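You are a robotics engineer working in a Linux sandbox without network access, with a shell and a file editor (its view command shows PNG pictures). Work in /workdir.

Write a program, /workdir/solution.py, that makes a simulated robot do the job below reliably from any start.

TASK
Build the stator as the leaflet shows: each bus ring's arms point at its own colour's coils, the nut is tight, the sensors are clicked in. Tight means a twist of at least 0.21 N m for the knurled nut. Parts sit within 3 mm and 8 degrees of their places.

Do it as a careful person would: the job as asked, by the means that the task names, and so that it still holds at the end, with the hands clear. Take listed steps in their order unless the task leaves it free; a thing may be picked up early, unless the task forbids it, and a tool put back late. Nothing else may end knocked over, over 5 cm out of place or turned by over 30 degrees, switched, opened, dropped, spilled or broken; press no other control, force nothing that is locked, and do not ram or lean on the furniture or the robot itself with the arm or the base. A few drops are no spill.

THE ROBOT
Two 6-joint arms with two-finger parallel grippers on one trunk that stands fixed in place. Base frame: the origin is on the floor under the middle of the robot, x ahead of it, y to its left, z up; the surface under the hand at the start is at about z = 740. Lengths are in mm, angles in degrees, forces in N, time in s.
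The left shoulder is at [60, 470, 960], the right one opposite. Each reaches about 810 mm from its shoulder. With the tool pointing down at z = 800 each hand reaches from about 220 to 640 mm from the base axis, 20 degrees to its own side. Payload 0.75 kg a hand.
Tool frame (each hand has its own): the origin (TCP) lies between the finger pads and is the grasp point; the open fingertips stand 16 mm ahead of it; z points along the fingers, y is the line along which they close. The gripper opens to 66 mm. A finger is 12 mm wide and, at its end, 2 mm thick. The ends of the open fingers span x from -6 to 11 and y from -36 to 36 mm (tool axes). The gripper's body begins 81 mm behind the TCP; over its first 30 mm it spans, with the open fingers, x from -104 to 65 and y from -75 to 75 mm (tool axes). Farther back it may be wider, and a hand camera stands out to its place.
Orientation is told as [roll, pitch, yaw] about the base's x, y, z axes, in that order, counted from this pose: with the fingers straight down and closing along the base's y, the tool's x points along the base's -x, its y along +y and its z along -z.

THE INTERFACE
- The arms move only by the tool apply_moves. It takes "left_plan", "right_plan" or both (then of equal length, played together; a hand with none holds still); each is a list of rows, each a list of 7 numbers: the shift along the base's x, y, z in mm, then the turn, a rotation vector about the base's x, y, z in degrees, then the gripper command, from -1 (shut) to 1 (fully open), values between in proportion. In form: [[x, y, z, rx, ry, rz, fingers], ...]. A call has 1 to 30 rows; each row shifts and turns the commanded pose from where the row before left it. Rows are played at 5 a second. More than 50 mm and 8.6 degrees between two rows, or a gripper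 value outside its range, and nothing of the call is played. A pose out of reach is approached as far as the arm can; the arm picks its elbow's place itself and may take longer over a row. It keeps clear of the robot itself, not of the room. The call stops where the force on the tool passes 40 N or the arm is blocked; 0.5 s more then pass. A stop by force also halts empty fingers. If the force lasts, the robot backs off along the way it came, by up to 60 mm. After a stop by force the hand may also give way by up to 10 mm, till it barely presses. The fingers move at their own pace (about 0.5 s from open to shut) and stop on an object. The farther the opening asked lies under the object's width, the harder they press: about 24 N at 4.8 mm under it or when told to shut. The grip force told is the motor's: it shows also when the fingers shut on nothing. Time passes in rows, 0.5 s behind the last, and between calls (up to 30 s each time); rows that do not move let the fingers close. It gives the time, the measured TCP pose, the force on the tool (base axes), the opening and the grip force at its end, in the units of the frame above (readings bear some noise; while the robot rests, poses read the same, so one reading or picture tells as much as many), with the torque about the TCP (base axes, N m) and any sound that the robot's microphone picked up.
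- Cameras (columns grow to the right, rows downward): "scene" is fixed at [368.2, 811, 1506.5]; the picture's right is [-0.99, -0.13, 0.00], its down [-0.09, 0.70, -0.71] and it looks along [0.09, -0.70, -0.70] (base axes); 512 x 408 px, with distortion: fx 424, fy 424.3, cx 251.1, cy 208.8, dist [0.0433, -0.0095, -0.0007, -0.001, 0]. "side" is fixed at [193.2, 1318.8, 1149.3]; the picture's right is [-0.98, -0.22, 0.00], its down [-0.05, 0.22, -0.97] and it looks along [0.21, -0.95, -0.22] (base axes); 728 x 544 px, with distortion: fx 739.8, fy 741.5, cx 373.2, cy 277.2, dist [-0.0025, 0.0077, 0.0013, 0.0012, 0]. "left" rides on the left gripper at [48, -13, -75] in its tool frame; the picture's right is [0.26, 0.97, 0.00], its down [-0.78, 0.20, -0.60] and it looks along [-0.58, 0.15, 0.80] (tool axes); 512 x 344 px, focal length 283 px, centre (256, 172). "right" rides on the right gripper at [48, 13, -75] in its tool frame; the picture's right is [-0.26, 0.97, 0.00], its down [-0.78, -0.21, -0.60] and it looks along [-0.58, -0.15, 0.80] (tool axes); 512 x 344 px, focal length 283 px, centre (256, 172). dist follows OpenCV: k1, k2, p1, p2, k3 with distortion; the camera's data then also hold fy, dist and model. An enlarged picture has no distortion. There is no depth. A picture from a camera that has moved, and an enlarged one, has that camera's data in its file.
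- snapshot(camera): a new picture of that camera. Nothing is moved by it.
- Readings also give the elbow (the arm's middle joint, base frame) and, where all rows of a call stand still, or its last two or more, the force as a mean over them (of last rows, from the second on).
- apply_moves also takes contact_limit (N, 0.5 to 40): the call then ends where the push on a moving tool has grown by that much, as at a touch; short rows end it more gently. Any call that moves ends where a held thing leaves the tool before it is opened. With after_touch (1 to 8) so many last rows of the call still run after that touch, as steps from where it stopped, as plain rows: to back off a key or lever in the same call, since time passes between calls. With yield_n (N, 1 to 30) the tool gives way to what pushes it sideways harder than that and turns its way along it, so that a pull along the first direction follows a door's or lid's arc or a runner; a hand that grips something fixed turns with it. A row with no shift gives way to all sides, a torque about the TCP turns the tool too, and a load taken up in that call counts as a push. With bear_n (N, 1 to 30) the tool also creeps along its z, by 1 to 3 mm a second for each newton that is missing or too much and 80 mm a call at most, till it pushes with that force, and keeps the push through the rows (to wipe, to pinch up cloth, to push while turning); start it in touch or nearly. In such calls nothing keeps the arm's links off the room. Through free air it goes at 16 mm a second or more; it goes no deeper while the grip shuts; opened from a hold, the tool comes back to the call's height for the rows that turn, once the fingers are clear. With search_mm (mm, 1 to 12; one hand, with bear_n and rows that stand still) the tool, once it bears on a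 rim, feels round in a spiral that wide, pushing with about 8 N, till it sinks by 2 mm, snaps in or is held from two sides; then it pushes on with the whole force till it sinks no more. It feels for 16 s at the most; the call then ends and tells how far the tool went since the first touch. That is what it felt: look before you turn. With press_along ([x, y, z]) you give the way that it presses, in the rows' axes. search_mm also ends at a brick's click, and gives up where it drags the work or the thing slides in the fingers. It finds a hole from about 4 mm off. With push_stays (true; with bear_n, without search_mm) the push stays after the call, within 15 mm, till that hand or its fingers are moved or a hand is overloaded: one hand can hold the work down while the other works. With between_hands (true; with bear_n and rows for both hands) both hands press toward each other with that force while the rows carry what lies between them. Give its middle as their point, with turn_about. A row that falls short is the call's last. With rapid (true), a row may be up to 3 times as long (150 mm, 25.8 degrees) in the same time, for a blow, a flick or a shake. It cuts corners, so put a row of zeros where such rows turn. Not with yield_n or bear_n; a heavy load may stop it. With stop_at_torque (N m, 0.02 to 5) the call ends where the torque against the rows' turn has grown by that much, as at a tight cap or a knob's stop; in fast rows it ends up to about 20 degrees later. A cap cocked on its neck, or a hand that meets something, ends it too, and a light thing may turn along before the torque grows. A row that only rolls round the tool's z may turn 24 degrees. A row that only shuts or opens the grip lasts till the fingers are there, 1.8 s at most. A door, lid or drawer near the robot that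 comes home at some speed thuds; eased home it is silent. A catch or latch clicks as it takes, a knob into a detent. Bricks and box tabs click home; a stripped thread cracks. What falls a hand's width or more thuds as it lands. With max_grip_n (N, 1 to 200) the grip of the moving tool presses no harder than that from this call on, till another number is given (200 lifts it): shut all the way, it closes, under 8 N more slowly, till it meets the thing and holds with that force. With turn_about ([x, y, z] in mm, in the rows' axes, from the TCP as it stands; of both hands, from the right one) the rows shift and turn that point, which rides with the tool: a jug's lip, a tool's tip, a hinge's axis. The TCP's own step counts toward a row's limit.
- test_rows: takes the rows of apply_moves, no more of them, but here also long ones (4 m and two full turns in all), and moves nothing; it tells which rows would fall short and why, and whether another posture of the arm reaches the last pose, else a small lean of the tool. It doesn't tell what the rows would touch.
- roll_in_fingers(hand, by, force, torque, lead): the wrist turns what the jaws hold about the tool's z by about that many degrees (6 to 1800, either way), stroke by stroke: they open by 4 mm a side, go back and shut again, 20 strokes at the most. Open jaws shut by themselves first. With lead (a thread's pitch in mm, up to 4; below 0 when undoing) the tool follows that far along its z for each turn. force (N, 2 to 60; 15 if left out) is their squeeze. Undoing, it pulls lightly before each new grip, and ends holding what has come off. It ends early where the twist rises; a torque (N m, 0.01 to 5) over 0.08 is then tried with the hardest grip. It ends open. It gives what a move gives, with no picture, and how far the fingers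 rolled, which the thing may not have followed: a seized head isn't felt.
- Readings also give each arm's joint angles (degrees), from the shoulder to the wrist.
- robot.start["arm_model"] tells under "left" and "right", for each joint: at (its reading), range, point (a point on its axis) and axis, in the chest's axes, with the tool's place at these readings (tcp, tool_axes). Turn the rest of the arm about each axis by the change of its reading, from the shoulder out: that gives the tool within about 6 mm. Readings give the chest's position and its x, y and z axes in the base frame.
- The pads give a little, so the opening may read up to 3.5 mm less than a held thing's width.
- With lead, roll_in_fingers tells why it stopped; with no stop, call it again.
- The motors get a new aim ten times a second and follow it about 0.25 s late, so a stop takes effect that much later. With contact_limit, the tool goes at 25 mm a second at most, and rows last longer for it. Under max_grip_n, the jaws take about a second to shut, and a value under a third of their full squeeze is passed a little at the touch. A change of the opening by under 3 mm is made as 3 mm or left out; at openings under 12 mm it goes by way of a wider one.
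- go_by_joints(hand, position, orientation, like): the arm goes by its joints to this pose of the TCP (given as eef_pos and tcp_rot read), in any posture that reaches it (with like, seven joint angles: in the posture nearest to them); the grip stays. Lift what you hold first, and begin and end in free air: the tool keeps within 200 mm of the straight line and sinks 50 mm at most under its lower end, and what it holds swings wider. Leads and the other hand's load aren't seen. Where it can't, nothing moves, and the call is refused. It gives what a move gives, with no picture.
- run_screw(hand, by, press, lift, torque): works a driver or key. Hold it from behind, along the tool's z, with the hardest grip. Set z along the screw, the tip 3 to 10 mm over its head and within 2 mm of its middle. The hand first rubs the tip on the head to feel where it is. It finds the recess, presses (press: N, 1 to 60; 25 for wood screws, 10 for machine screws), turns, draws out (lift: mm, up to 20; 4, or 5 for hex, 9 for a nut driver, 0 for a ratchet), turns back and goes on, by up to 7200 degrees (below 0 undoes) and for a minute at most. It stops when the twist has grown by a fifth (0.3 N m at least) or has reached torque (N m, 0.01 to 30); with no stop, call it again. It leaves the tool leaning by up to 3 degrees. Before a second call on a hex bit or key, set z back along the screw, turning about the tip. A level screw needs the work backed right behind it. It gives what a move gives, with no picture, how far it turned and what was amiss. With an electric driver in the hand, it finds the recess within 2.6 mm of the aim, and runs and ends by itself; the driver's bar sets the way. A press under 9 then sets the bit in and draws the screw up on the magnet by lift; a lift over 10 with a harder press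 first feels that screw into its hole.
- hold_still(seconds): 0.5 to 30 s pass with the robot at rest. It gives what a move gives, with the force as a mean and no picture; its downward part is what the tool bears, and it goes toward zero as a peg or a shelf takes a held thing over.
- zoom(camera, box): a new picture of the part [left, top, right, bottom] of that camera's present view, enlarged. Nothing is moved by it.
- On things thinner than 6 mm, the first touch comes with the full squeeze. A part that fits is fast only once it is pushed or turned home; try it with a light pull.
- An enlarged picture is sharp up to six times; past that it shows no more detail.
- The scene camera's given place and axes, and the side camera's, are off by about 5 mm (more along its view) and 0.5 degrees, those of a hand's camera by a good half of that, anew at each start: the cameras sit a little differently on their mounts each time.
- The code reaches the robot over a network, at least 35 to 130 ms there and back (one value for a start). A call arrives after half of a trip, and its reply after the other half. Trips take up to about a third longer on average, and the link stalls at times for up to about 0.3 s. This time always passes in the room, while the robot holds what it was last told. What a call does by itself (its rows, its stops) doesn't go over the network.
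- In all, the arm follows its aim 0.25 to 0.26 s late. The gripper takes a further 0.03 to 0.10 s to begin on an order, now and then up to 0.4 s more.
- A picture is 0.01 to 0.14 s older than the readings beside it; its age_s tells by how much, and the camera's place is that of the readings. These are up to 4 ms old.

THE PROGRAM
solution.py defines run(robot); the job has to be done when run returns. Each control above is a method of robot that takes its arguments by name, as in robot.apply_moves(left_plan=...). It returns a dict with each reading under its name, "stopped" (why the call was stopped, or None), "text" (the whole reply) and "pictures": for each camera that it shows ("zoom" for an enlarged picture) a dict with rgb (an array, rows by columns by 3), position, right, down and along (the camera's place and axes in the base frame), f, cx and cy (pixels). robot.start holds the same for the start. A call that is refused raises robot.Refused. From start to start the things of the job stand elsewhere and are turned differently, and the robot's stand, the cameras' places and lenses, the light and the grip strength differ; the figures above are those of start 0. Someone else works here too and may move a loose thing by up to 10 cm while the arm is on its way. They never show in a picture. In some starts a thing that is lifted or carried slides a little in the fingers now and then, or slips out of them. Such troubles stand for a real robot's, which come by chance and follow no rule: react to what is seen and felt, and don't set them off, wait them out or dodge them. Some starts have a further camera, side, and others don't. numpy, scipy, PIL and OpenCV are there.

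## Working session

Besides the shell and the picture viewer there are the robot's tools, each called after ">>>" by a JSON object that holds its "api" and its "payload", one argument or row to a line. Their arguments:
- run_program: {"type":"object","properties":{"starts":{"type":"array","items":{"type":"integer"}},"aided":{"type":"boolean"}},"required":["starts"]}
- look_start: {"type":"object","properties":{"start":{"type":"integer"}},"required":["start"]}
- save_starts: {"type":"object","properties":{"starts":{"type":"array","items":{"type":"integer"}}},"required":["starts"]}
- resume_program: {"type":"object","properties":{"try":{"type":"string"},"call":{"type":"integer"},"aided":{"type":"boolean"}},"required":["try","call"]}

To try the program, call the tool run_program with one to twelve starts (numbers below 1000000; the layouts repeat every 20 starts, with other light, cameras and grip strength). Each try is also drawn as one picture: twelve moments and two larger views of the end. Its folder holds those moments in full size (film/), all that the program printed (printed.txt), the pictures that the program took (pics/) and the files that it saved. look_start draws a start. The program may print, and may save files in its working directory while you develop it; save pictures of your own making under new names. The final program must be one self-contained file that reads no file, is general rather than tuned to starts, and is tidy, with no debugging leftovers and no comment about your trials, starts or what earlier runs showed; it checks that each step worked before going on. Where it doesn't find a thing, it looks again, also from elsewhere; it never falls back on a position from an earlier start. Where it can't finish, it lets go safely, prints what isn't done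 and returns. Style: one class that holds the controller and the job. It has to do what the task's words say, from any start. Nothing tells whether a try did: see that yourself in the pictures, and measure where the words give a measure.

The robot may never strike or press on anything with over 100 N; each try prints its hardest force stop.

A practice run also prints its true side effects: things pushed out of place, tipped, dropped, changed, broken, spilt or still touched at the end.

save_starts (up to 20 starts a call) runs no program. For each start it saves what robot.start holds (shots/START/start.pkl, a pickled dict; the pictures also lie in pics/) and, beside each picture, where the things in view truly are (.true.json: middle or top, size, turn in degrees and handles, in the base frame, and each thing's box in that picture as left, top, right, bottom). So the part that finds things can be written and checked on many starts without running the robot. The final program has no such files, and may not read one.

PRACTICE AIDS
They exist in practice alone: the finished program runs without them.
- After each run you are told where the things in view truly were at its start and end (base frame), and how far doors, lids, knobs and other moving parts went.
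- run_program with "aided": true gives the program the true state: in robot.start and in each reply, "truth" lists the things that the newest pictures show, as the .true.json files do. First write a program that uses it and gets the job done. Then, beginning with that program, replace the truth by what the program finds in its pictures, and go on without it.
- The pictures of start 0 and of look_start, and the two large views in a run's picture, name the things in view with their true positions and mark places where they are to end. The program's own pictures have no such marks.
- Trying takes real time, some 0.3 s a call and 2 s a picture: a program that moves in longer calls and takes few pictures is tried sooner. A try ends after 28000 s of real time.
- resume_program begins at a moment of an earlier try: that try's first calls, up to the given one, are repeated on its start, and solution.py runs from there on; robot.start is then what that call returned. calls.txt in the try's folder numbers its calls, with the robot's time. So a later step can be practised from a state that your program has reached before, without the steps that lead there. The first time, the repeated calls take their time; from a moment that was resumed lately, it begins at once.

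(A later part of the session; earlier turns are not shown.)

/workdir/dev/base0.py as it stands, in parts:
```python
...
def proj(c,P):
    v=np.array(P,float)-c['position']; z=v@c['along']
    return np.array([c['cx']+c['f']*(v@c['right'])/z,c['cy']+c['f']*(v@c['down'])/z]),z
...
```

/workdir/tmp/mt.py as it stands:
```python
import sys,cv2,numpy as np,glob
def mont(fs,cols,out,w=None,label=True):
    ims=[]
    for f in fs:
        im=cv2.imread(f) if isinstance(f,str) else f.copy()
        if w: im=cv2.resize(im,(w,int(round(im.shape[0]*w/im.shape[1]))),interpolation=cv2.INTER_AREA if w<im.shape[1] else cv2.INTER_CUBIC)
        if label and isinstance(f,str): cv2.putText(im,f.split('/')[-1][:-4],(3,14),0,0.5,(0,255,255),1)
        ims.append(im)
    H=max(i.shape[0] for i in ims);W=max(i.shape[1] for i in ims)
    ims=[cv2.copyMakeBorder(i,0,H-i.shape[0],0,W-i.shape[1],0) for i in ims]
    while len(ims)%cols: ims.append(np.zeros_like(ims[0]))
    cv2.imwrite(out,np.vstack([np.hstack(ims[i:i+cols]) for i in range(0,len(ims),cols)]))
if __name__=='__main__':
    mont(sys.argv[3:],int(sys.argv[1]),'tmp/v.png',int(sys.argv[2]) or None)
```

View /workdir/tmp/v.png

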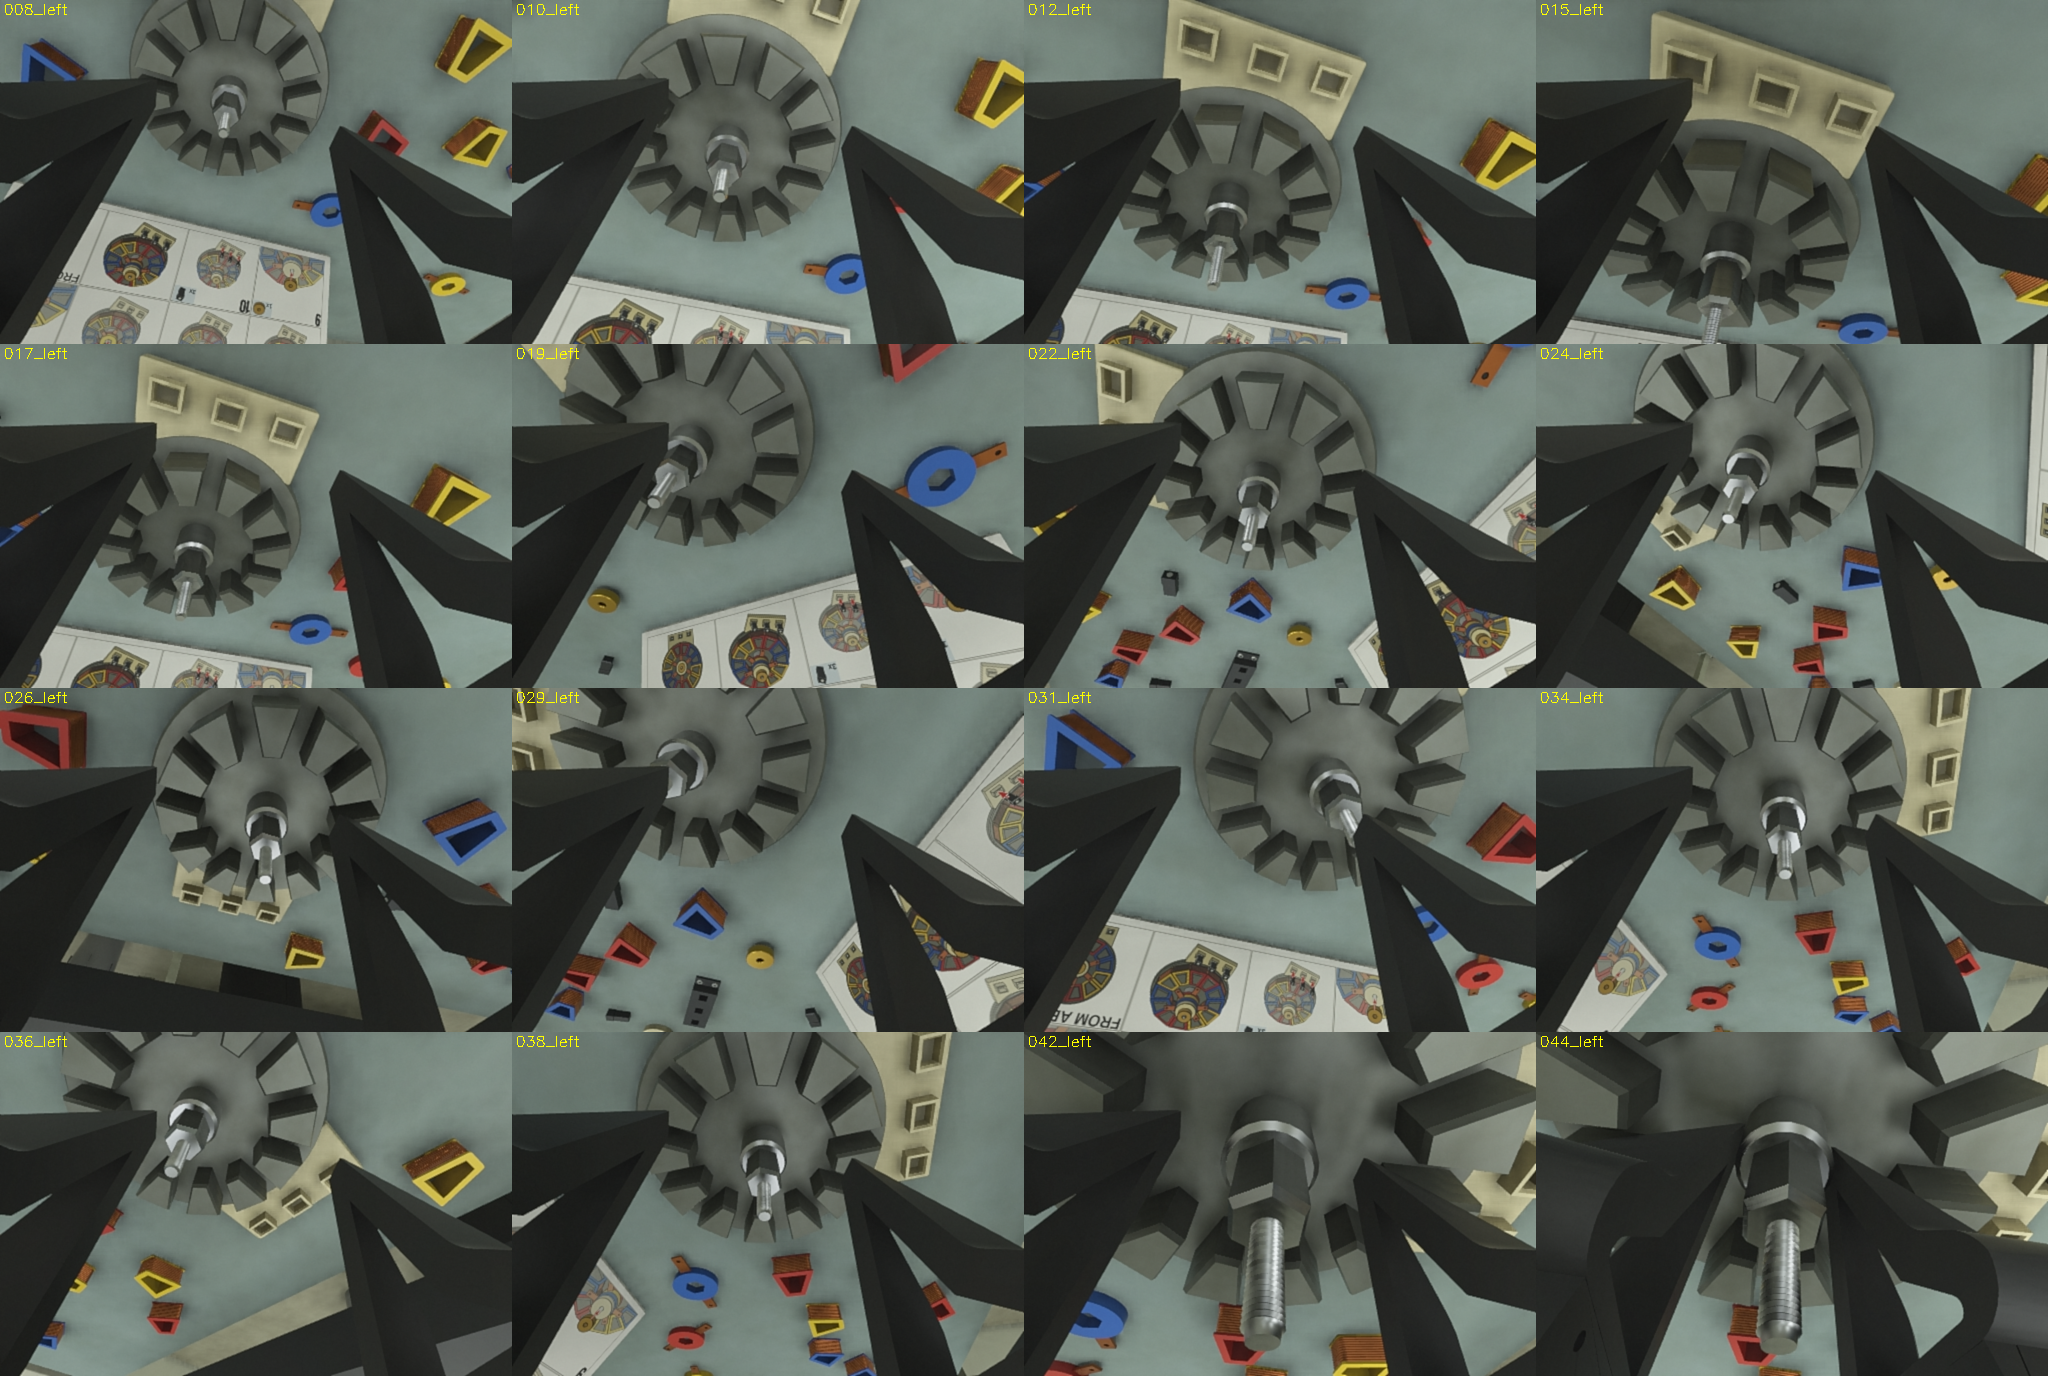

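```bash
cd /workdir; cat > dev/vis.py <<'E'
import cv2
import numpy as np
from scipy.spatial.transform import Rotation


def rot(vector):
    return Rotation.from_rotvec(np.asarray(vector, float), degrees=True).as_matrix()


def rotvec(matrix):
    return Rotation.from_matrix(matrix[:3, :3]).as_rotvec(degrees=True)


def pose(position=(0, 0, 0), turn=(0, 0, 0)):
    """A 4 x 4 pose from a position and a rotation vector or matrix."""
    result = np.eye(4)
    result[:3, :3] = turn if np.ndim(turn) == 2 else rot(turn)
    result[:3, 3] = position
    return result


def flat(x, y, z, yaw=0.0):
    return pose((x, y, z), (0, 0, yaw))


def inv(frame):
    return pose(-frame[:3, :3].T @ frame[:3, 3], frame[:3, :3].T)


def carry(frame, points):
    return np.asarray(points, float) @ frame[:3, :3].T + frame[:3, 3]


def unit(vectors):
    vectors = np.asarray(vectors, float)
    return vectors / np.maximum(np.linalg.norm(vectors, axis=-1, keepdims=True), 1e-12)


def wrap(angle, period=360.0):
    return (angle + period / 2) % period - period / 2


def yaw_of(frame):
    return float(np.degrees(np.arctan2(frame[1, 0], frame[0, 0])))


def ngon(radius, sides=36, phase=0.0):
    angles = np.radians(phase + np.arange(sides) * 360.0 / sides)
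    return radius * np.c_[np.cos(angles), np.sin(angles)]


def rect(x0, x1, y0, y1):
    return np.array([[x0, y0], [x1, y0], [x1, y1], [x0, y1]], float)


def inset(polygon, by):
    """A convex, counter-clockwise polygon with every side moved inward."""
    along = unit(np.roll(polygon, -1, 0) - polygon)
    inward = np.c_[-along[:, 1], along[:, 0]]
    before = np.roll(inward, 1, 0)
    return polygon + by * (inward + before) / (1 + (inward * before).sum(1, keepdims=True))


def loft(*rings, skip=(), solid=True):
    """A convex body through (polygon, height) rings, as (edges, [planes]).

    An edge is a row of: start, end, both face normals, and whether it shows only as an outline.
    """
    points = [np.c_[polygon, np.full(len(polygon), float(z))] for polygon, z in rings]
    count = len(points[0])
    up = np.tile([0.0, 0.0, 1.0], (count, 1))
    sides = [unit(np.cross(np.roll(a, -1, 0) - a, b - a)) for a, b in zip(points, points[1:])]
    faces = [-up] + sides + [up]
    edges = [np.c_[ring, np.roll(ring, -1, 0), faces[i], faces[i + 1], np.zeros(count)]
             for i, ring in enumerate(points) if i not in skip]
    edges += [np.c_[a, b, side, np.roll(side, 1, 0), np.full(count, count > 8)]
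              for a, b, side in zip(points, points[1:], sides) if np.linalg.norm(a[0] - b[0]) > 3]
    stride = max(count // 12, 1)
    planes = [np.c_[side, (side * ring).sum(1)][::stride] for side, ring in zip(sides, points)]
    if stride > 1:
        planes = [plane - [0, 0, 0, 0.035] * plane for plane in planes]
    planes += [[[0, 0, -1, -rings[0][1]], [0, 0, 1, rings[-1][1]]]]
    return np.vstack(edges), [np.vstack(planes)] if solid else []


def rim(polygon, z, closed=True):
    """The edge of a hole or of a mark in a top face."""
    ring = np.c_[polygon, np.full(len(polygon), float(z))]
    up = np.tile([0.0, 0.0, 1.0], (len(ring), 1))
    edges = np.c_[ring, np.roll(ring, -1, 0), up, up, np.zeros(len(ring))]
    return edges if closed else edges[:-1], []


def moved(frame, shape):
    edges, solids = shape
    turn = frame[:3, :3]
    edges = np.c_[carry(frame, edges[:, 0:3]), carry(frame, edges[:, 3:6]),
                  edges[:, 6:9] @ turn.T, edges[:, 9:12] @ turn.T, edges[:, 12]]
    return edges, [np.c_[s[:, :3] @ turn.T, s[:, 3] + s[:, :3] @ turn.T @ frame[:3, 3]] for s in solids]


def join(*shapes):
    return np.vstack([edges for edges, _ in shapes]), [s for _, solids in shapes for s in solids]


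def hidden(points, eye, solids):
    """Which points have one of the convex solids between them and the eye."""
    result = np.zeros(len(points), bool)
    rays = eye - points
    start = points + 0.6 * unit(rays)
    for planes in solids:
        gap = planes[:, 3] - 0.1 - start @ planes[:, :3].T
        rate = rays @ planes[:, :3].T
        at = gap / np.where(np.abs(rate) < 1e-9, 1e-9, rate)
        enter = np.where(rate <= -1e-9, at, 0).max(1)
        leave = np.where(rate > -1e-9, at, 1).min(1)
        result |= np.maximum(enter, 0) < np.minimum(leave, 1)
    return result


def make_view(picture):
    """A picture without distortion, with its lens and its camera's pose as read."""
    f, cx, cy = picture["f"], picture["cx"], picture["cy"]
    rgb = picture["rgb"]
    if np.any(picture.get("dist", 0)):
        lens = np.array([[f, 0, cx], [0, picture.get("fy", f), cy], [0, 0, 1]])
        rgb = cv2.undistort(rgb, lens, np.asarray(picture["dist"], float), None,
                            np.array([[f, 0, cx], [0, f, cy], [0, 0, 1]]))
    axes = Rotation.from_matrix(np.array([picture[k] for k in ("right", "down", "along")]).T).as_matrix()
    return {"rgb": rgb, "image": cv2.GaussianBlur(rgb.astype(np.float32), (0, 0), 0.6), "f": f,
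            "centre": np.array([cx, cy]) - 0.5, "pose": pose(picture["position"], axes),
            "free": np.ones(rgb.shape[:2], np.uint8)}


def project(view, points):
    points = np.asarray(points, float)
    return view["centre"] + view["f"] * points[..., :2] / np.maximum(points[..., 2:], 1.0)


def lookup(image, pixels):
    pixels = pixels.astype(np.float32)
    if pixels.ndim == 2:
        return lookup(image, pixels[:, None])[:, 0]
    return cv2.remap(image, pixels[..., 0], pixels[..., 1], cv2.INTER_LINEAR, borderMode=cv2.BORDER_REPLICATE)


def is_free(view, pixels):
    height, width = view["free"].shape
    u, v = np.round(pixels[..., 0]).astype(int), np.round(pixels[..., 1]).astype(int)
    inside = (u > 1) & (v > 1) & (u < width - 2) & (v < height - 2)
    return inside & (view["free"][v.clip(0, height - 1), u.clip(0, width - 1)] > 0)


def edge_points(view, shape, frame, blockers=(), spacing=4.0):
    """Visible points on a shape's edges and their directions, in the shape's frame."""
    edges, solids = shape
    eye = inv(frame)[:3, 3]
    sight = unit(eye - edges[:, :3])
    first, second = (sight * edges[:, 6:9]).sum(1), (sight * edges[:, 9:12]).sum(1)
    edges = edges[np.where(edges[:, 12] > 0, first * second < 0, np.maximum(first, second) > 0.03)]
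    ends = [project(view, carry(frame, edges[:, k:k + 3])) for k in (0, 3)]
    counts = np.clip(np.round(np.linalg.norm(ends[1] - ends[0], axis=1) / spacing), 1, 60).astype(int)
    which = np.repeat(np.arange(len(edges)), counts)
    share = (np.arange(len(which)) - np.repeat(np.cumsum(counts) - counts, counts) + 0.5) / counts[which]
    run = (edges[:, 3:6] - edges[:, :3])[which]
    points = edges[which, :3] + run * share[:, None]
    seen = carry(frame, points)
    keep = is_free(view, project(view, seen)) & (seen[:, 2] > 15)
    keep[keep] = ~hidden(points[keep], eye, solids) & ~hidden(seen[keep], np.zeros(3), blockers)
    return points[keep], unit(run[keep])


def edge_normals(view, frame, points, along):
    pixels = project(view, carry(frame, points))
    tangent = unit(project(view, carry(frame, points + 0.1 * along)) - pixels)
    return pixels, np.c_[-tangent[:, 1], tangent[:, 0]]


def edge_peaks(view, pixels, normals, reach):
    """Along each normal: where the picture's edges lie, and how clear they are (0 to 1)."""
    steps = np.arange(-reach - 2, reach + 3, dtype=float)
    line = pixels[:, None] + steps[None, :, None] * normals[:, None]
    tangent = np.c_[-normals[:, 1], normals[:, 0]][:, None]
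    colours = sum(lookup(view["image"], line + k * tangent) for k in (-1.2, 0, 1.2)) / 3
    slope = np.linalg.norm(colours[:, 2:] - colours[:, :-2], axis=2)
    left, middle, right = slope[:, :-2], slope[:, 1:-1], slope[:, 2:]
    peak = (middle >= left) & (middle > right) & is_free(view, line[:, 2:-2])
    places = steps[2:-2] + np.where(peak, 0.5 * (left - right) / np.minimum(left - 2 * middle + right, -1e-6), 0)
    return places, peak * middle ** 2 / (middle ** 2 + 14.0 ** 2)


def pixel_rates(view, frame, points, normals):
    """How far edge points move along their normals per mm and per degree of the shape's own motion."""
    seen = carry(frame, points)
    scale = view["f"] / seen[:, 2:]
    pull = np.c_[normals, -(normals * seen[:, :2]).sum(1, keepdims=True) / seen[:, 2:]] * scale @ frame[:3, :3]
    return np.c_[pull, np.radians(np.cross(points, pull))]


def offset(start, end):
    """The shift and the turn, in start's own axes, that lead from one pose to another."""
    step = inv(start) @ end
    return np.r_[step[:3, 3], rotvec(step)]


def fit_edges(view, shape, frame, spread, blockers=(), widths=(4, 3, 2, 1.4, 1, 0.7, 0.7), anchor=None):
    """Refines a shape's pose in the camera frame. spread is the prior's covariance about anchor."""
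    anchor = frame if anchor is None else anchor
    prior = np.linalg.inv(spread if np.ndim(spread) == 2 else np.diag(np.square(spread, dtype=float)))
    result = {"pose": frame, "match": 0.0, "count": 0, "info": np.zeros((6, 6))}
    for index, width in enumerate(widths):
        if index % 3 == 0:
            points, along = edge_points(view, shape, frame, blockers)
            if len(points) < 8:
                return result
        pixels, normals = edge_normals(view, frame, points, along)
        places, clear = edge_peaks(view, pixels, normals, int(np.ceil(3 * width)))
        rates = pixel_rates(view, frame, points, normals)
        step, away = np.zeros(6), offset(anchor, frame)
        for _ in range(3):
            votes = clear * np.exp(-0.5 * ((places - (rates @ step)[:, None]) / width) ** 2)
            total = votes.sum(1)
            target = (votes * places).sum(1) / (total + 1e-9)
            weight = total / (total + 0.25) / max(width, 1.0) ** 2
            info = rates.T @ (rates * weight[:, None])
            step = np.linalg.solve(info + prior, rates.T @ (weight * target) - prior @ away)
        frame = frame @ pose(step[:3], step[3:])
    return {"pose": frame, "match": float(votes.max(1).mean()), "count": len(points), "info": info}


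def slide_search(view, shape, frame, reach, blockers=(), best=1):
    """Poses, turned about the camera by up to reach pixels, at which a shape's edges meet the picture's."""
    points, along = edge_points(view, shape, frame, blockers, spacing=3.0)
    if len(points) < 8:
        return [frame]
    pixels, normals = edge_normals(view, frame, points, along)
    if "layers" not in view:
        du, dv = (cv2.Sobel(view["image"], cv2.CV_32F, *k, scale=0.25) for k in ((1, 0), (0, 1)))
        uu, vv, uv = (du * du).sum(2), (dv * dv).sum(2), (du * dv).sum(2)
        damp = view["free"] / (uu + vv + 20.0 ** 2)
        view["layers"] = [cv2.GaussianBlur(k * damp, (0, 0), 1.2) for k in (uu - vv, 2 * uv)]
    weights = (normals[:, 0] ** 2 - normals[:, 1] ** 2, 2 * normals[:, 0] * normals[:, 1])
    cells = np.round(pixels).astype(int)
    low, high = cells.min(0), cells.max(0) + 1
    score = 0
    for layer, weight in zip(view["layers"], weights):
        pattern = np.zeros((high - low)[::-1], np.float32)
        np.add.at(pattern, tuple((cells - low)[:, ::-1].T), weight)
        padded = np.pad(layer, reach)[low[1]:high[1] + 2 * reach, low[0]:high[0] + 2 * reach]
        score = score + cv2.matchTemplate(padded, pattern, cv2.TM_CCORR)
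    peaks = np.argwhere(score >= cv2.dilate(score, np.ones((5, 5))))
    peaks = peaks[np.argsort(-score[tuple(peaks.T)])[:best]]
    middle = np.median(pixels, 0) - view["centre"]
    before = unit(np.r_[middle, view["f"]])
    return [pose(turn=np.degrees(np.cross(before, unit(np.r_[middle + peak[::-1] - reach, view["f"]])))) @ frame
            for peak in peaks]
E
cat > dev/util.py <<'E'
import json,glob,sys,pickle,os
sys.path.insert(0,'/workdir/dev'); sys.path.insert(0,'/workdir/tmp')
from vis import *
from mt import mont
np.set_printoptions(precision=2,suppress=True,linewidth=170)
def load(f):
    j=json.load(open(f[:-3]+'json')); j['rgb']=np.ascontiguousarray(cv2.imread(f)[...,::-1]); v=make_view(j); v['file']=f; return v
def draw(view,items,k=2,crop=None,gain=1.5):
    im=cv2.resize(np.clip(view['rgb'][...,::-1]*gain,0,255).astype(np.uint8),None,fx=k,fy=k,interpolation=cv2.INTER_CUBIC)
    im=np.ascontiguousarray(im)
    for it in items:
        shape,frame=it[:2]; col=it[2] if len(it)>2 else (0,255,0)
        p,a=edge_points(view,shape,frame,it[3] if len(it)>3 else (),spacing=3)
        for u in project(view,carry(frame,p)):
            c=((u+.5)*k-.5); cv2.circle(im,(int(round(c[0])),int(round(c[1]))),1 if k>3 else 0,col,-1)
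    if crop: im=im[crop[1]*k:crop[3]*k,crop[0]*k:crop[2]*k]
    return im
def dark_free(v,thr=50):
    g=cv2.GaussianBlur(v['rgb'].max(2),(0,0),1.5)
    m=cv2.morphologyEx((g<thr).astype(np.uint8),cv2.MORPH_OPEN,np.ones((9,9)))
    n,l,st,_=cv2.connectedComponentsWithStats(m)
    m=np.isin(l,[i for i in range(1,n) if st[i,4]>6000])
    v['free']=1-cv2.dilate(m.astype(np.uint8),np.ones((9,9)))
E
cat > dev/statorp.py <<'E'
from util import *
SP=dict(R=92,dz=12,dc=2,t0=47,t1=79,w0=5.5,w1=14,tz=39,tc=3,tch=3,br=16,bz=42,bc=2,bch=2,hr=12.1,hz=69,hc=1.5,hch=2,sr=4,sz=97,tabw=55,tabl=128,tabz=12,sx=110,sy=34,sa=9.5,sb=10,sia=6.5,sib=7.5,soz=22,hph=0)
def stator(p):
    # +x points to the tab
    tooth=np.array([[p['t0'],-p['w0']],[p['t1'],-p['w1']],[p['t1'],p['w1']],[p['t0'],p['w0']]])
    t=loft((tooth,p['dz']),(tooth,p['tz']-p['tch']),(inset(tooth,p['tc']),p['tz']))
    parts=[moved(flat(0,0,0,15+30*k),t) for k in range(12)]
    parts.append(loft((ngon(p['R'],72),p['dc']),(ngon(p['R'],72),p['dz']-p['dc']),(ngon(p['R']-p['dc'],72),p['dz'])))
    parts.append(loft((ngon(p['br']),p['dz']),(ngon(p['br']),p['bz']-p['bch']),(ngon(p['br']-p['bc']),p['bz'])))
    hx=ngon(p['hr'],6,p['hph'])
    parts.append(loft((hx,p['bz']),(hx,p['hz']-p['hch']),(inset(hx,p['hc']),p['hz'])))
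    parts.append(loft((ngon(p['sr'],24),p['hz']),(ngon(p['sr'],24),p['sz']-1),(ngon(p['sr']-1,24),p['sz']),skip=(0,)))
    tab=rect(74,p['tabl'],-p['tabw'],p['tabw'])
    e,s=loft((tab,0),(tab,p['tabz'])); e=e[~((e[:,0]==74)&(e[:,3]==74))]
    parts.append((e,s))
    for k in(-1,0,1):
        o=rect(p['sx']-p['sa'],p['sx']+p['sa'],k*p['sy']-p['sb'],k*p['sy']+p['sb'])
        parts.append(loft((o,p['tabz']),(o,p['soz'])))
        parts.append(rim(rect(p['sx']-p['sia'],p['sx']+p['sia'],k*p['sy']-p['sib'],k*p['sy']+p['sib']),p['soz']))
    return join(*parts)
E
cat > tmp/t1.py <<'E'
import sys; sys.path.insert(0,'dev')
from statorp import *
S=stator(SP); W=flat(448,140,740,180)
ims=[]
for f in ['001_zoom','015_left','022_left','042_left']:
    v=load(f'runs/006_start1/pics/{f}.png')
    if 'left' in f: dark_free(v)
    T=inv(v['pose'])@W
    r=max((fit_edges(v,S,t,[10,10,10,3,3,3]) for t in slide_search(v,S,T,40,best=3)),key=lambda r:r['match'])
    print(f,r['match'],r['count'],offset(T,r['pose']))
    ims.append(draw(v,[(S,r['pose'])],k=2))
mont(ims[:1],1,'tmp/v.png'); mont(ims[1:],2,'tmp/v2.png')
E
python3 tmp/t1.py
```

```text
001_zoom 0.2967209195434938 2797 [ 3.72 -0.18  4.28 -0.34  0.2   0.25]
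015_left 0.34054044647701215 1369 [ 0.95 14.33  1.8   0.67  1.88 -2.69]
022_left 0.36371322163522196 1426 [ 3.52  2.86 -0.28  1.66  1.55 -2.87]
042_left 0.21827879448068244 1226 [-3.52  4.99  0.3   1.15  0.99 -1.16]
```

View /workdir/tmp/v.png

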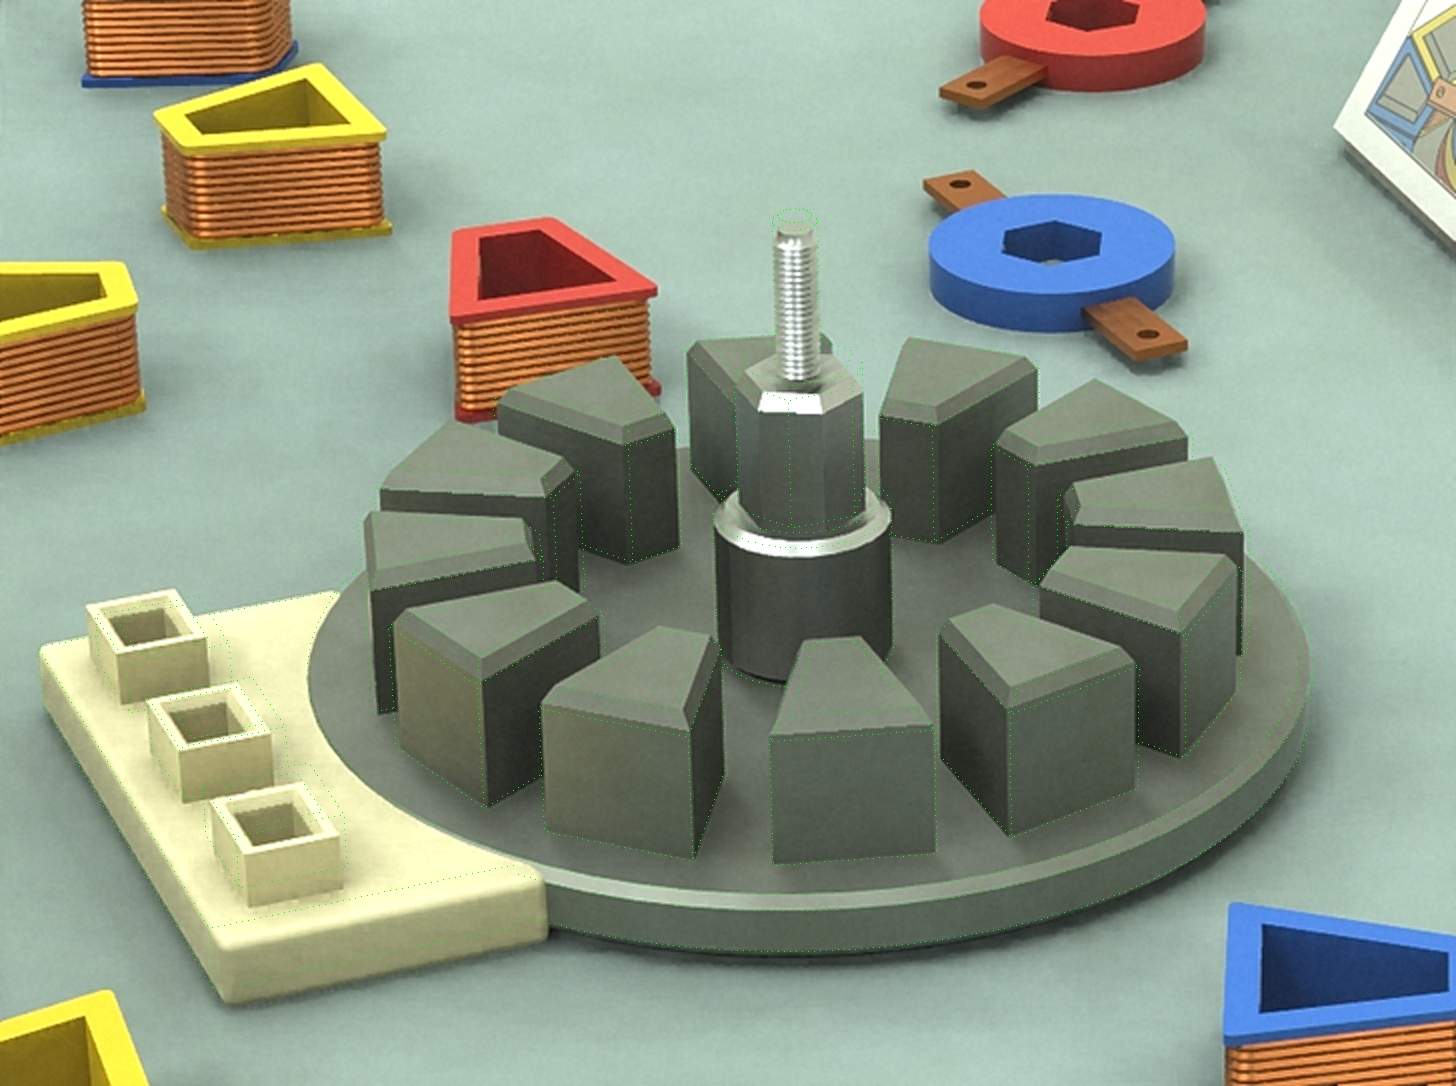

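```bash
cd /workdir; cat > dev/pfit.py <<'E'
from util import *
def pts_idx(view,shape,frame,spacing=3.,blockers=()):
    edges,solids=shape
    eye=inv(frame)[:3,3]; sight=unit(eye-edges[:,:3])
    a,b=(sight*edges[:,6:9]).sum(1),(sight*edges[:,9:12]).sum(1)
    idx=np.nonzero(np.where(edges[:,12]>0,a*b<0,np.maximum(a,b)>.03))[0]; E=edges[idx]
    ends=[project(view,carry(frame,E[:,k:k+3])) for k in(0,3)]
    counts=np.clip(np.round(np.linalg.norm(ends[1]-ends[0],axis=1)/spacing),1,60).astype(int)
    which=np.repeat(np.arange(len(E)),counts)
    share=(np.arange(len(which))-np.repeat(np.cumsum(counts)-counts,counts)+.5)/counts[which]
    which=idx[which]; p=at(edges,which,share); seen=carry(frame,p)
    keep=is_free(view,project(view,seen))&(seen[:,2]>15)
    keep[keep]=~hidden(p[keep],eye,solids)&~hidden(seen[keep],np.zeros(3),blockers)
    return which[keep],share[keep]
def at(e,w,s): return e[w,:3]+(e[w,3:6]-e[w,:3])*s[:,None]
def pfit(build,P,free,views,frames,widths=(3,2.5,2,2,1.5,1.5,1,1,.8,.8,.7,.7),spread=(5,5,5,2,2,2),verbose=True):
    P=dict(P); anchors=list(frames); frames=list(frames)
    for width in widths:
        S=build(P); D=[]
        for k in free:
            Q=dict(P);Q[k]+=.01; D.append((build(Q)[0]-S[0])/.01)
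        H=np.eye(len(free))*.5; g=np.zeros(len(free)); st=[]; ms=[]
        for v,T,A in zip(views,frames,anchors):
            w,s=pts_idx(v,S,T); p=at(S[0],w,s); al=unit(S[0][w,3:6]-S[0][w,:3])
            px,n=edge_normals(v,T,p,al); pl,cl=edge_peaks(v,px,n,int(np.ceil(3*width)))
            J=pixel_rates(v,T,p,n); K=np.array([(J[:,:3]*at(d,w,s)).sum(1) for d in D]).T
            votes=cl*np.exp(-.5*(pl/width)**2); tot=votes.sum(1); t=(votes*pl).sum(1)/(tot+1e-9); W=tot/(tot+.25); ms.append(votes.max(1).mean())
            pr=np.diag(1/np.square(spread,dtype=float))
            Aa=J.T@(J*W[:,None])+pr; B=J.T@(K*W[:,None]); b=J.T@(W*t)-pr@offset(A,T)
            H+=K.T@(K*W[:,None])-B.T@np.linalg.solve(Aa,B); g+=K.T@(W*t)-B.T@np.linalg.solve(Aa,b); st.append((Aa,B,b))
        dp=np.linalg.solve(H,g)*1.3
        for k,d in zip(free,dp): P[k]+=d
        for i,(Aa,B,b) in enumerate(st):
            x=np.linalg.solve(Aa,b-B@dp); frames[i]=frames[i]@pose(x[:3],x[3:])
    if verbose: print({k:round(float(v),2) for k,v in P.items()}); print('match',np.array(ms))
    return P,frames
E
cat > tmp/t2.py <<'E'
import sys; sys.path.insert(0,'dev')
from statorp import *
from pfit import *
SP.update(hph=30,tabw=60,sx=113,sy=36,sa=8.5,sb=10,sia=5.7,sib=7.5,soz=21,sz=95,tc=2,t1=78.5,hr=11.6)
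S=stator(SP)
V=[];F=[]
fs=[(f,flat(448,140,740,180)) for f in ['runs/006_start1/pics/001_zoom.png','runs/006_start1/pics/004_zoom.png']+sorted(glob.glob('runs/006_start1/pics/*left.png'))[1:-1]]+[('runs/002_start0/pics/006_zoom.png',flat(546,35.5,740,172)),('runs/003_start0/pics/011_zoom.png',flat(546,35.5,740,172))]
for f,W in fs:
    v=load(f)
    if 'left' in f: dark_free(v)
    T=inv(v['pose'])@W
    r=max((fit_edges(v,S,t,[10,10,10,3,3,3],widths=(6,4,3,3,2,2,1.4,1,.7)) for t in slide_search(v,S,T,60,best=3)),key=lambda r:r['match'])
    print(f[-14:],round(r['match'],2),r['count'],offset(T,r['pose']))
    if r['match']>.3: V.append(v);F.append(r['pose'])
free=[k for k in SP if k not in('R','hph')]
P,F=pfit(stator,SP,free,V,F)
P,F=pfit(stator,P,free,V,F)
pickle.dump(P,open('tmp/sp.pkl','wb'))
S=stator(P)
mont([draw(V[i],[(S,F[i],(0,0,255))],k=2) for i in (0,5)],1,'tmp/v.png')
E
time python3 tmp/t2.py
```

```text
s/001_zoom.png 0.36 2763 [ 3.18 -1.83  3.38 -0.41  0.19  0.26]
s/004_zoom.png 0.46 2224 [12.9  -7.32  9.27 -0.09  0.28 -0.79]
s/008_left.png 0.49 1164 [-2.8  10.81  0.65  0.64  1.69 -2.58]
s/010_left.png 0.49 1330 [-0.28 11.04  0.28  0.86  1.43 -2.37]
s/012_left.png 0.45 1414 [-0.27 12.71  1.96  0.7   1.73 -2.84]
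s/015_left.png 0.4 1332 [ 1.45 14.35  2.26  0.74  1.31 -2.76]
s/017_left.png 0.45 1296 [ 0.07 13.98  2.29  0.74  1.62 -2.76]
s/019_left.png 0.45 1159 [ 3.05  5.61  0.06  0.53  1.47 -2.68]
s/022_left.png 0.47 1355 [ 3.49  2.63  0.08  1.01  1.5  -2.69]
s/024_left.png 0.47 1293 [-0.33 -1.74 -0.82  0.68  1.15 -2.96]
s/026_left.png 0.47 1425 [-1.73 -3.04 -1.45  0.18  0.94 -2.64]
s/029_left.png 0.44 912 [ 1.63  0.6  -2.29  1.24  1.55 -2.25]
s/031_left.png 0.44 1250 [-3.09  8.58 -0.65  0.29  1.75 -2.31]
s/034_left.png 0.44 1464 [-6.59  7.64 -1.    0.4   1.54 -2.54]
s/036_left.png 0.46 1288 [-7.46  4.39 -0.96  0.43  1.18 -2.48]
s/038_left.png 0.43 1453 [-6.76  7.75 -1.04  0.44  1.55 -2.68]
s/042_left.png 0.31 1158 [-3.48  5.57 -0.66 -0.07  1.04 -2.79]
s/006_zoom.png 0.37 2534 [  1.63 -10.29   8.79   0.33   0.03  -0.35]
s/011_zoom.png 0.36 2120 [-6.64  1.43  5.01  0.87  1.29  0.95]Traceback (most recent call last):
  File "/workdir/tmp/t2.py", line 16, in <module>
    P,F=pfit(stator,SP,free,V,F)
        ~~~~^^^^^^^^^^^^^^^^^^^^
  File "/workdir/dev/pfit.py", line 21, in pfit
    Q=dict(P);Q[k]+=.01; D.append((build(Q)[0]-S[0])/.01)
                                   ~~~~~~~~~~~^~~~~
ValueError: operands could not be broadcast together with shapes (866,13) (830,13) 

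real	0m16.917s
user	0m22.098s
sys	0m0.334s
```

View /workdir/tmp/v.png

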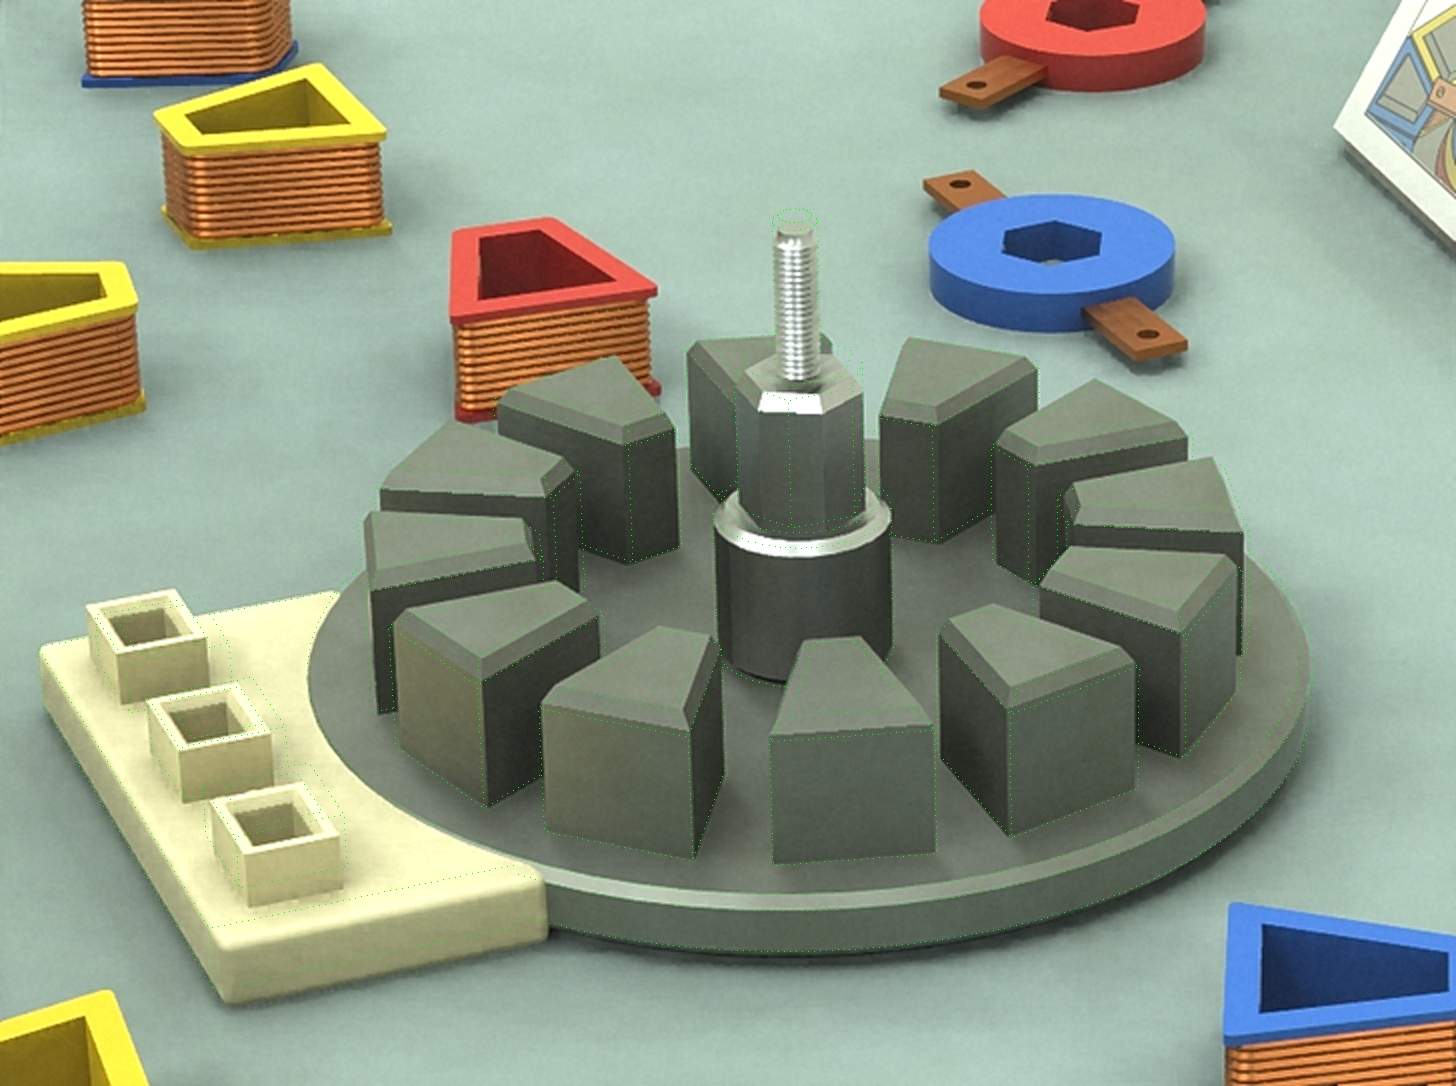

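```bash
cd /workdir; sed -i 's/if np.linalg.norm(a\[0\] - b\[0\]) > 3\]/if b[0, 2] - a[0, 2] > 4.4]/' dev/vis.py; sed -i "s/^mont(\[draw(V.*/mont([draw(V[0],[(S,F[0],(0,0,255))],k=2,crop=(0,90,680,520),gain=1.2),draw(V[5],[(S,F[5],(0,0,255))],k=4,crop=(70,0,410,215),gain=1.2)],1,'tmp\/v.png')/" tmp/t2.py; export OMP_NUM_THREADS=1 OPENBLAS_NUM_THREADS=1; time python3 tmp/t2.py | tail -4
```

```text
{'R': 92.0, 'dz': 12.11, 'dc': 1.96, 't0': 48.52, 't1': 78.25, 'w0': 6.0, 'w1': 13.97, 'tz': 40.11, 'tc': 1.43, 'tch': 3.08, 'br': 15.88, 'bz': 41.22, 'bc': 1.92, 'bch': 2.29, 'hr': 11.51, 'hz': 67.68, 'hc': 1.4, 'hch': 3.21, 'sr': 3.93, 'sz': 95.55, 'tabw': 59.79, 'tabl': 127.69, 'tabz': 10.72, 'sx': 111.76, 'sy': 38.98, 'sa': 8.35, 'sb': 9.59, 'sia': 6.28, 'sib': 9.32, 'soz': 22.15, 'hph': 30.0}
match [0.68 0.73 0.61 0.65 0.67 0.64 0.66 0.67 0.62 0.66 0.63 0.65 0.66 0.67 0.68 0.66 0.65 0.68 0.6 ]
{'R': 92.0, 'dz': 12.12, 'dc': 1.96, 't0': 48.52, 't1': 78.25, 'w0': 6.0, 'w1': 13.97, 'tz': 40.11, 'tc': 1.43, 'tch': 3.08, 'br': 15.87, 'bz': 41.22, 'bc': 1.92, 'bch': 2.29, 'hr': 11.51, 'hz': 67.67, 'hc': 1.4, 'hch': 3.21, 'sr': 3.93, 'sz': 95.54, 'tabw': 59.74, 'tabl': 127.68, 'tabz': 10.82, 'sx': 111.77, 'sy': 39.96, 'sa': 8.31, 'sb': 10.35, 'sia': 6.28, 'sib': 8.24, 'soz': 22.2, 'hph': 30.0}
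match [0.69 0.74 0.61 0.67 0.7  0.68 0.68 0.67 0.64 0.66 0.64 0.66 0.66 0.7  0.7  0.69 0.67 0.68 0.62]
real	0m25.089s
user	0m24.171s
sys	0m0.322s
```

View /workdir/tmp/v.png

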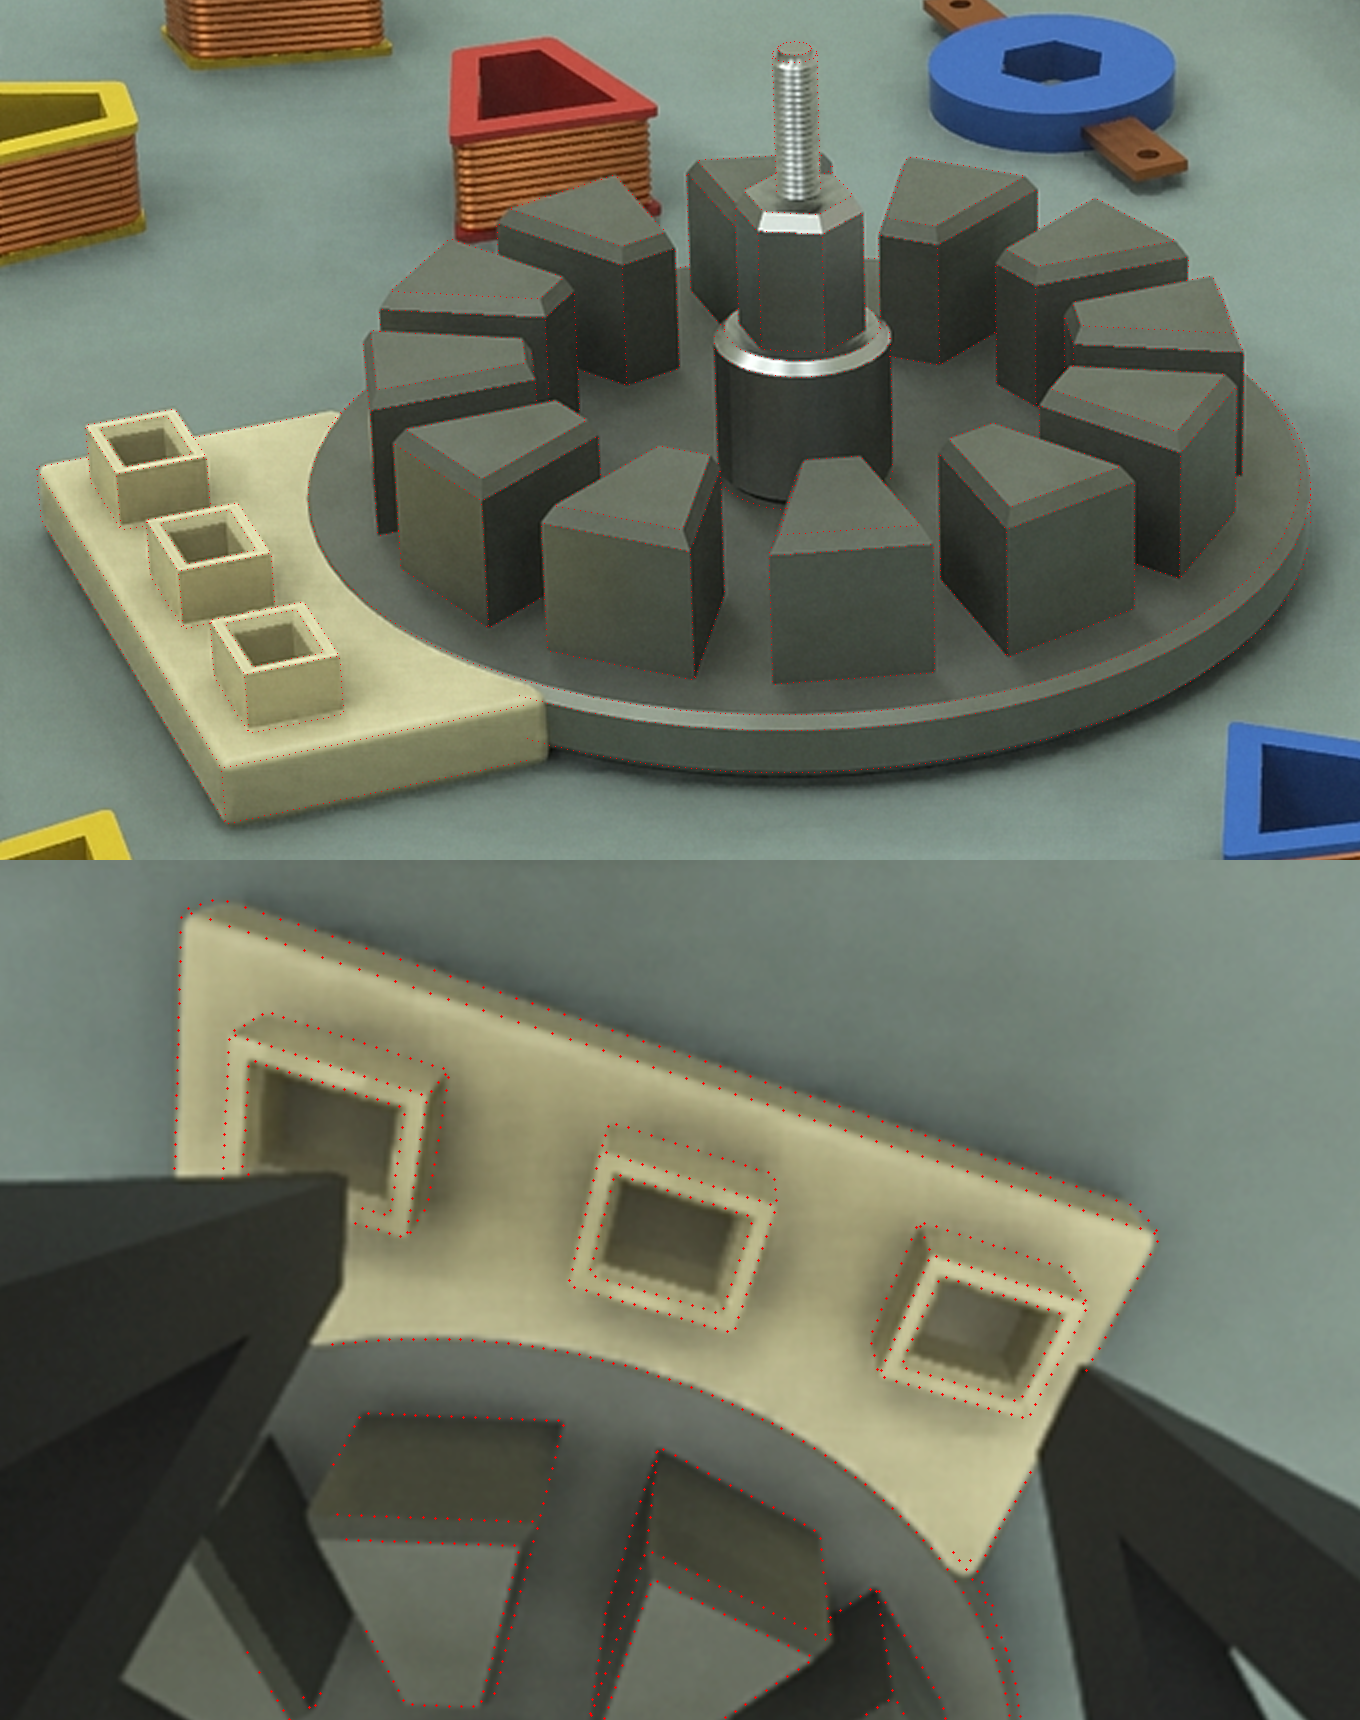

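```bash
cd /workdir; cat > tmp/top.py <<'E'
import sys; sys.path.insert(0,'dev')
from util import *
def top(v,z=745,x0=200,x1=800,y0=-560,y1=680,k=1.0):
    xs=np.arange(x1,x0,-1/k); ys=np.arange(y1,y0,-1/k)
    P=np.stack(np.broadcast_arrays(xs[:,None],ys[None,:],z),-1)
    px=project(v,carry(inv(v['pose']),P)).astype(np.float32)
    im=cv2.remap(v['rgb'],px[...,0],px[...,1],cv2.INTER_CUBIC)[...,::-1].copy()
    for x in range(x0,x1,100): cv2.putText(im,str(x),(0,int((x1-x)*k)),0,.4,(0,255,255)); cv2.line(im,(0,int((x1-x)*k)),(im.shape[1],int((x1-x)*k)),(0,160,160))
    for y in range(-500,y1,100): cv2.putText(im,str(y),(int((y1-y)*k),10),0,.4,(0,255,255)); cv2.line(im,(int((y1-y)*k),0),(int((y1-y)*k),im.shape[0]),(0,160,160))
    return im
if __name__=='__main__':
    mont([top(load(f'shots/{s}/pics/000_scene.png')) for s in sys.argv[1:]],1,'tmp/v.png')
E
python3 tmp/top.py 12 15
```

```text
(no output)
```

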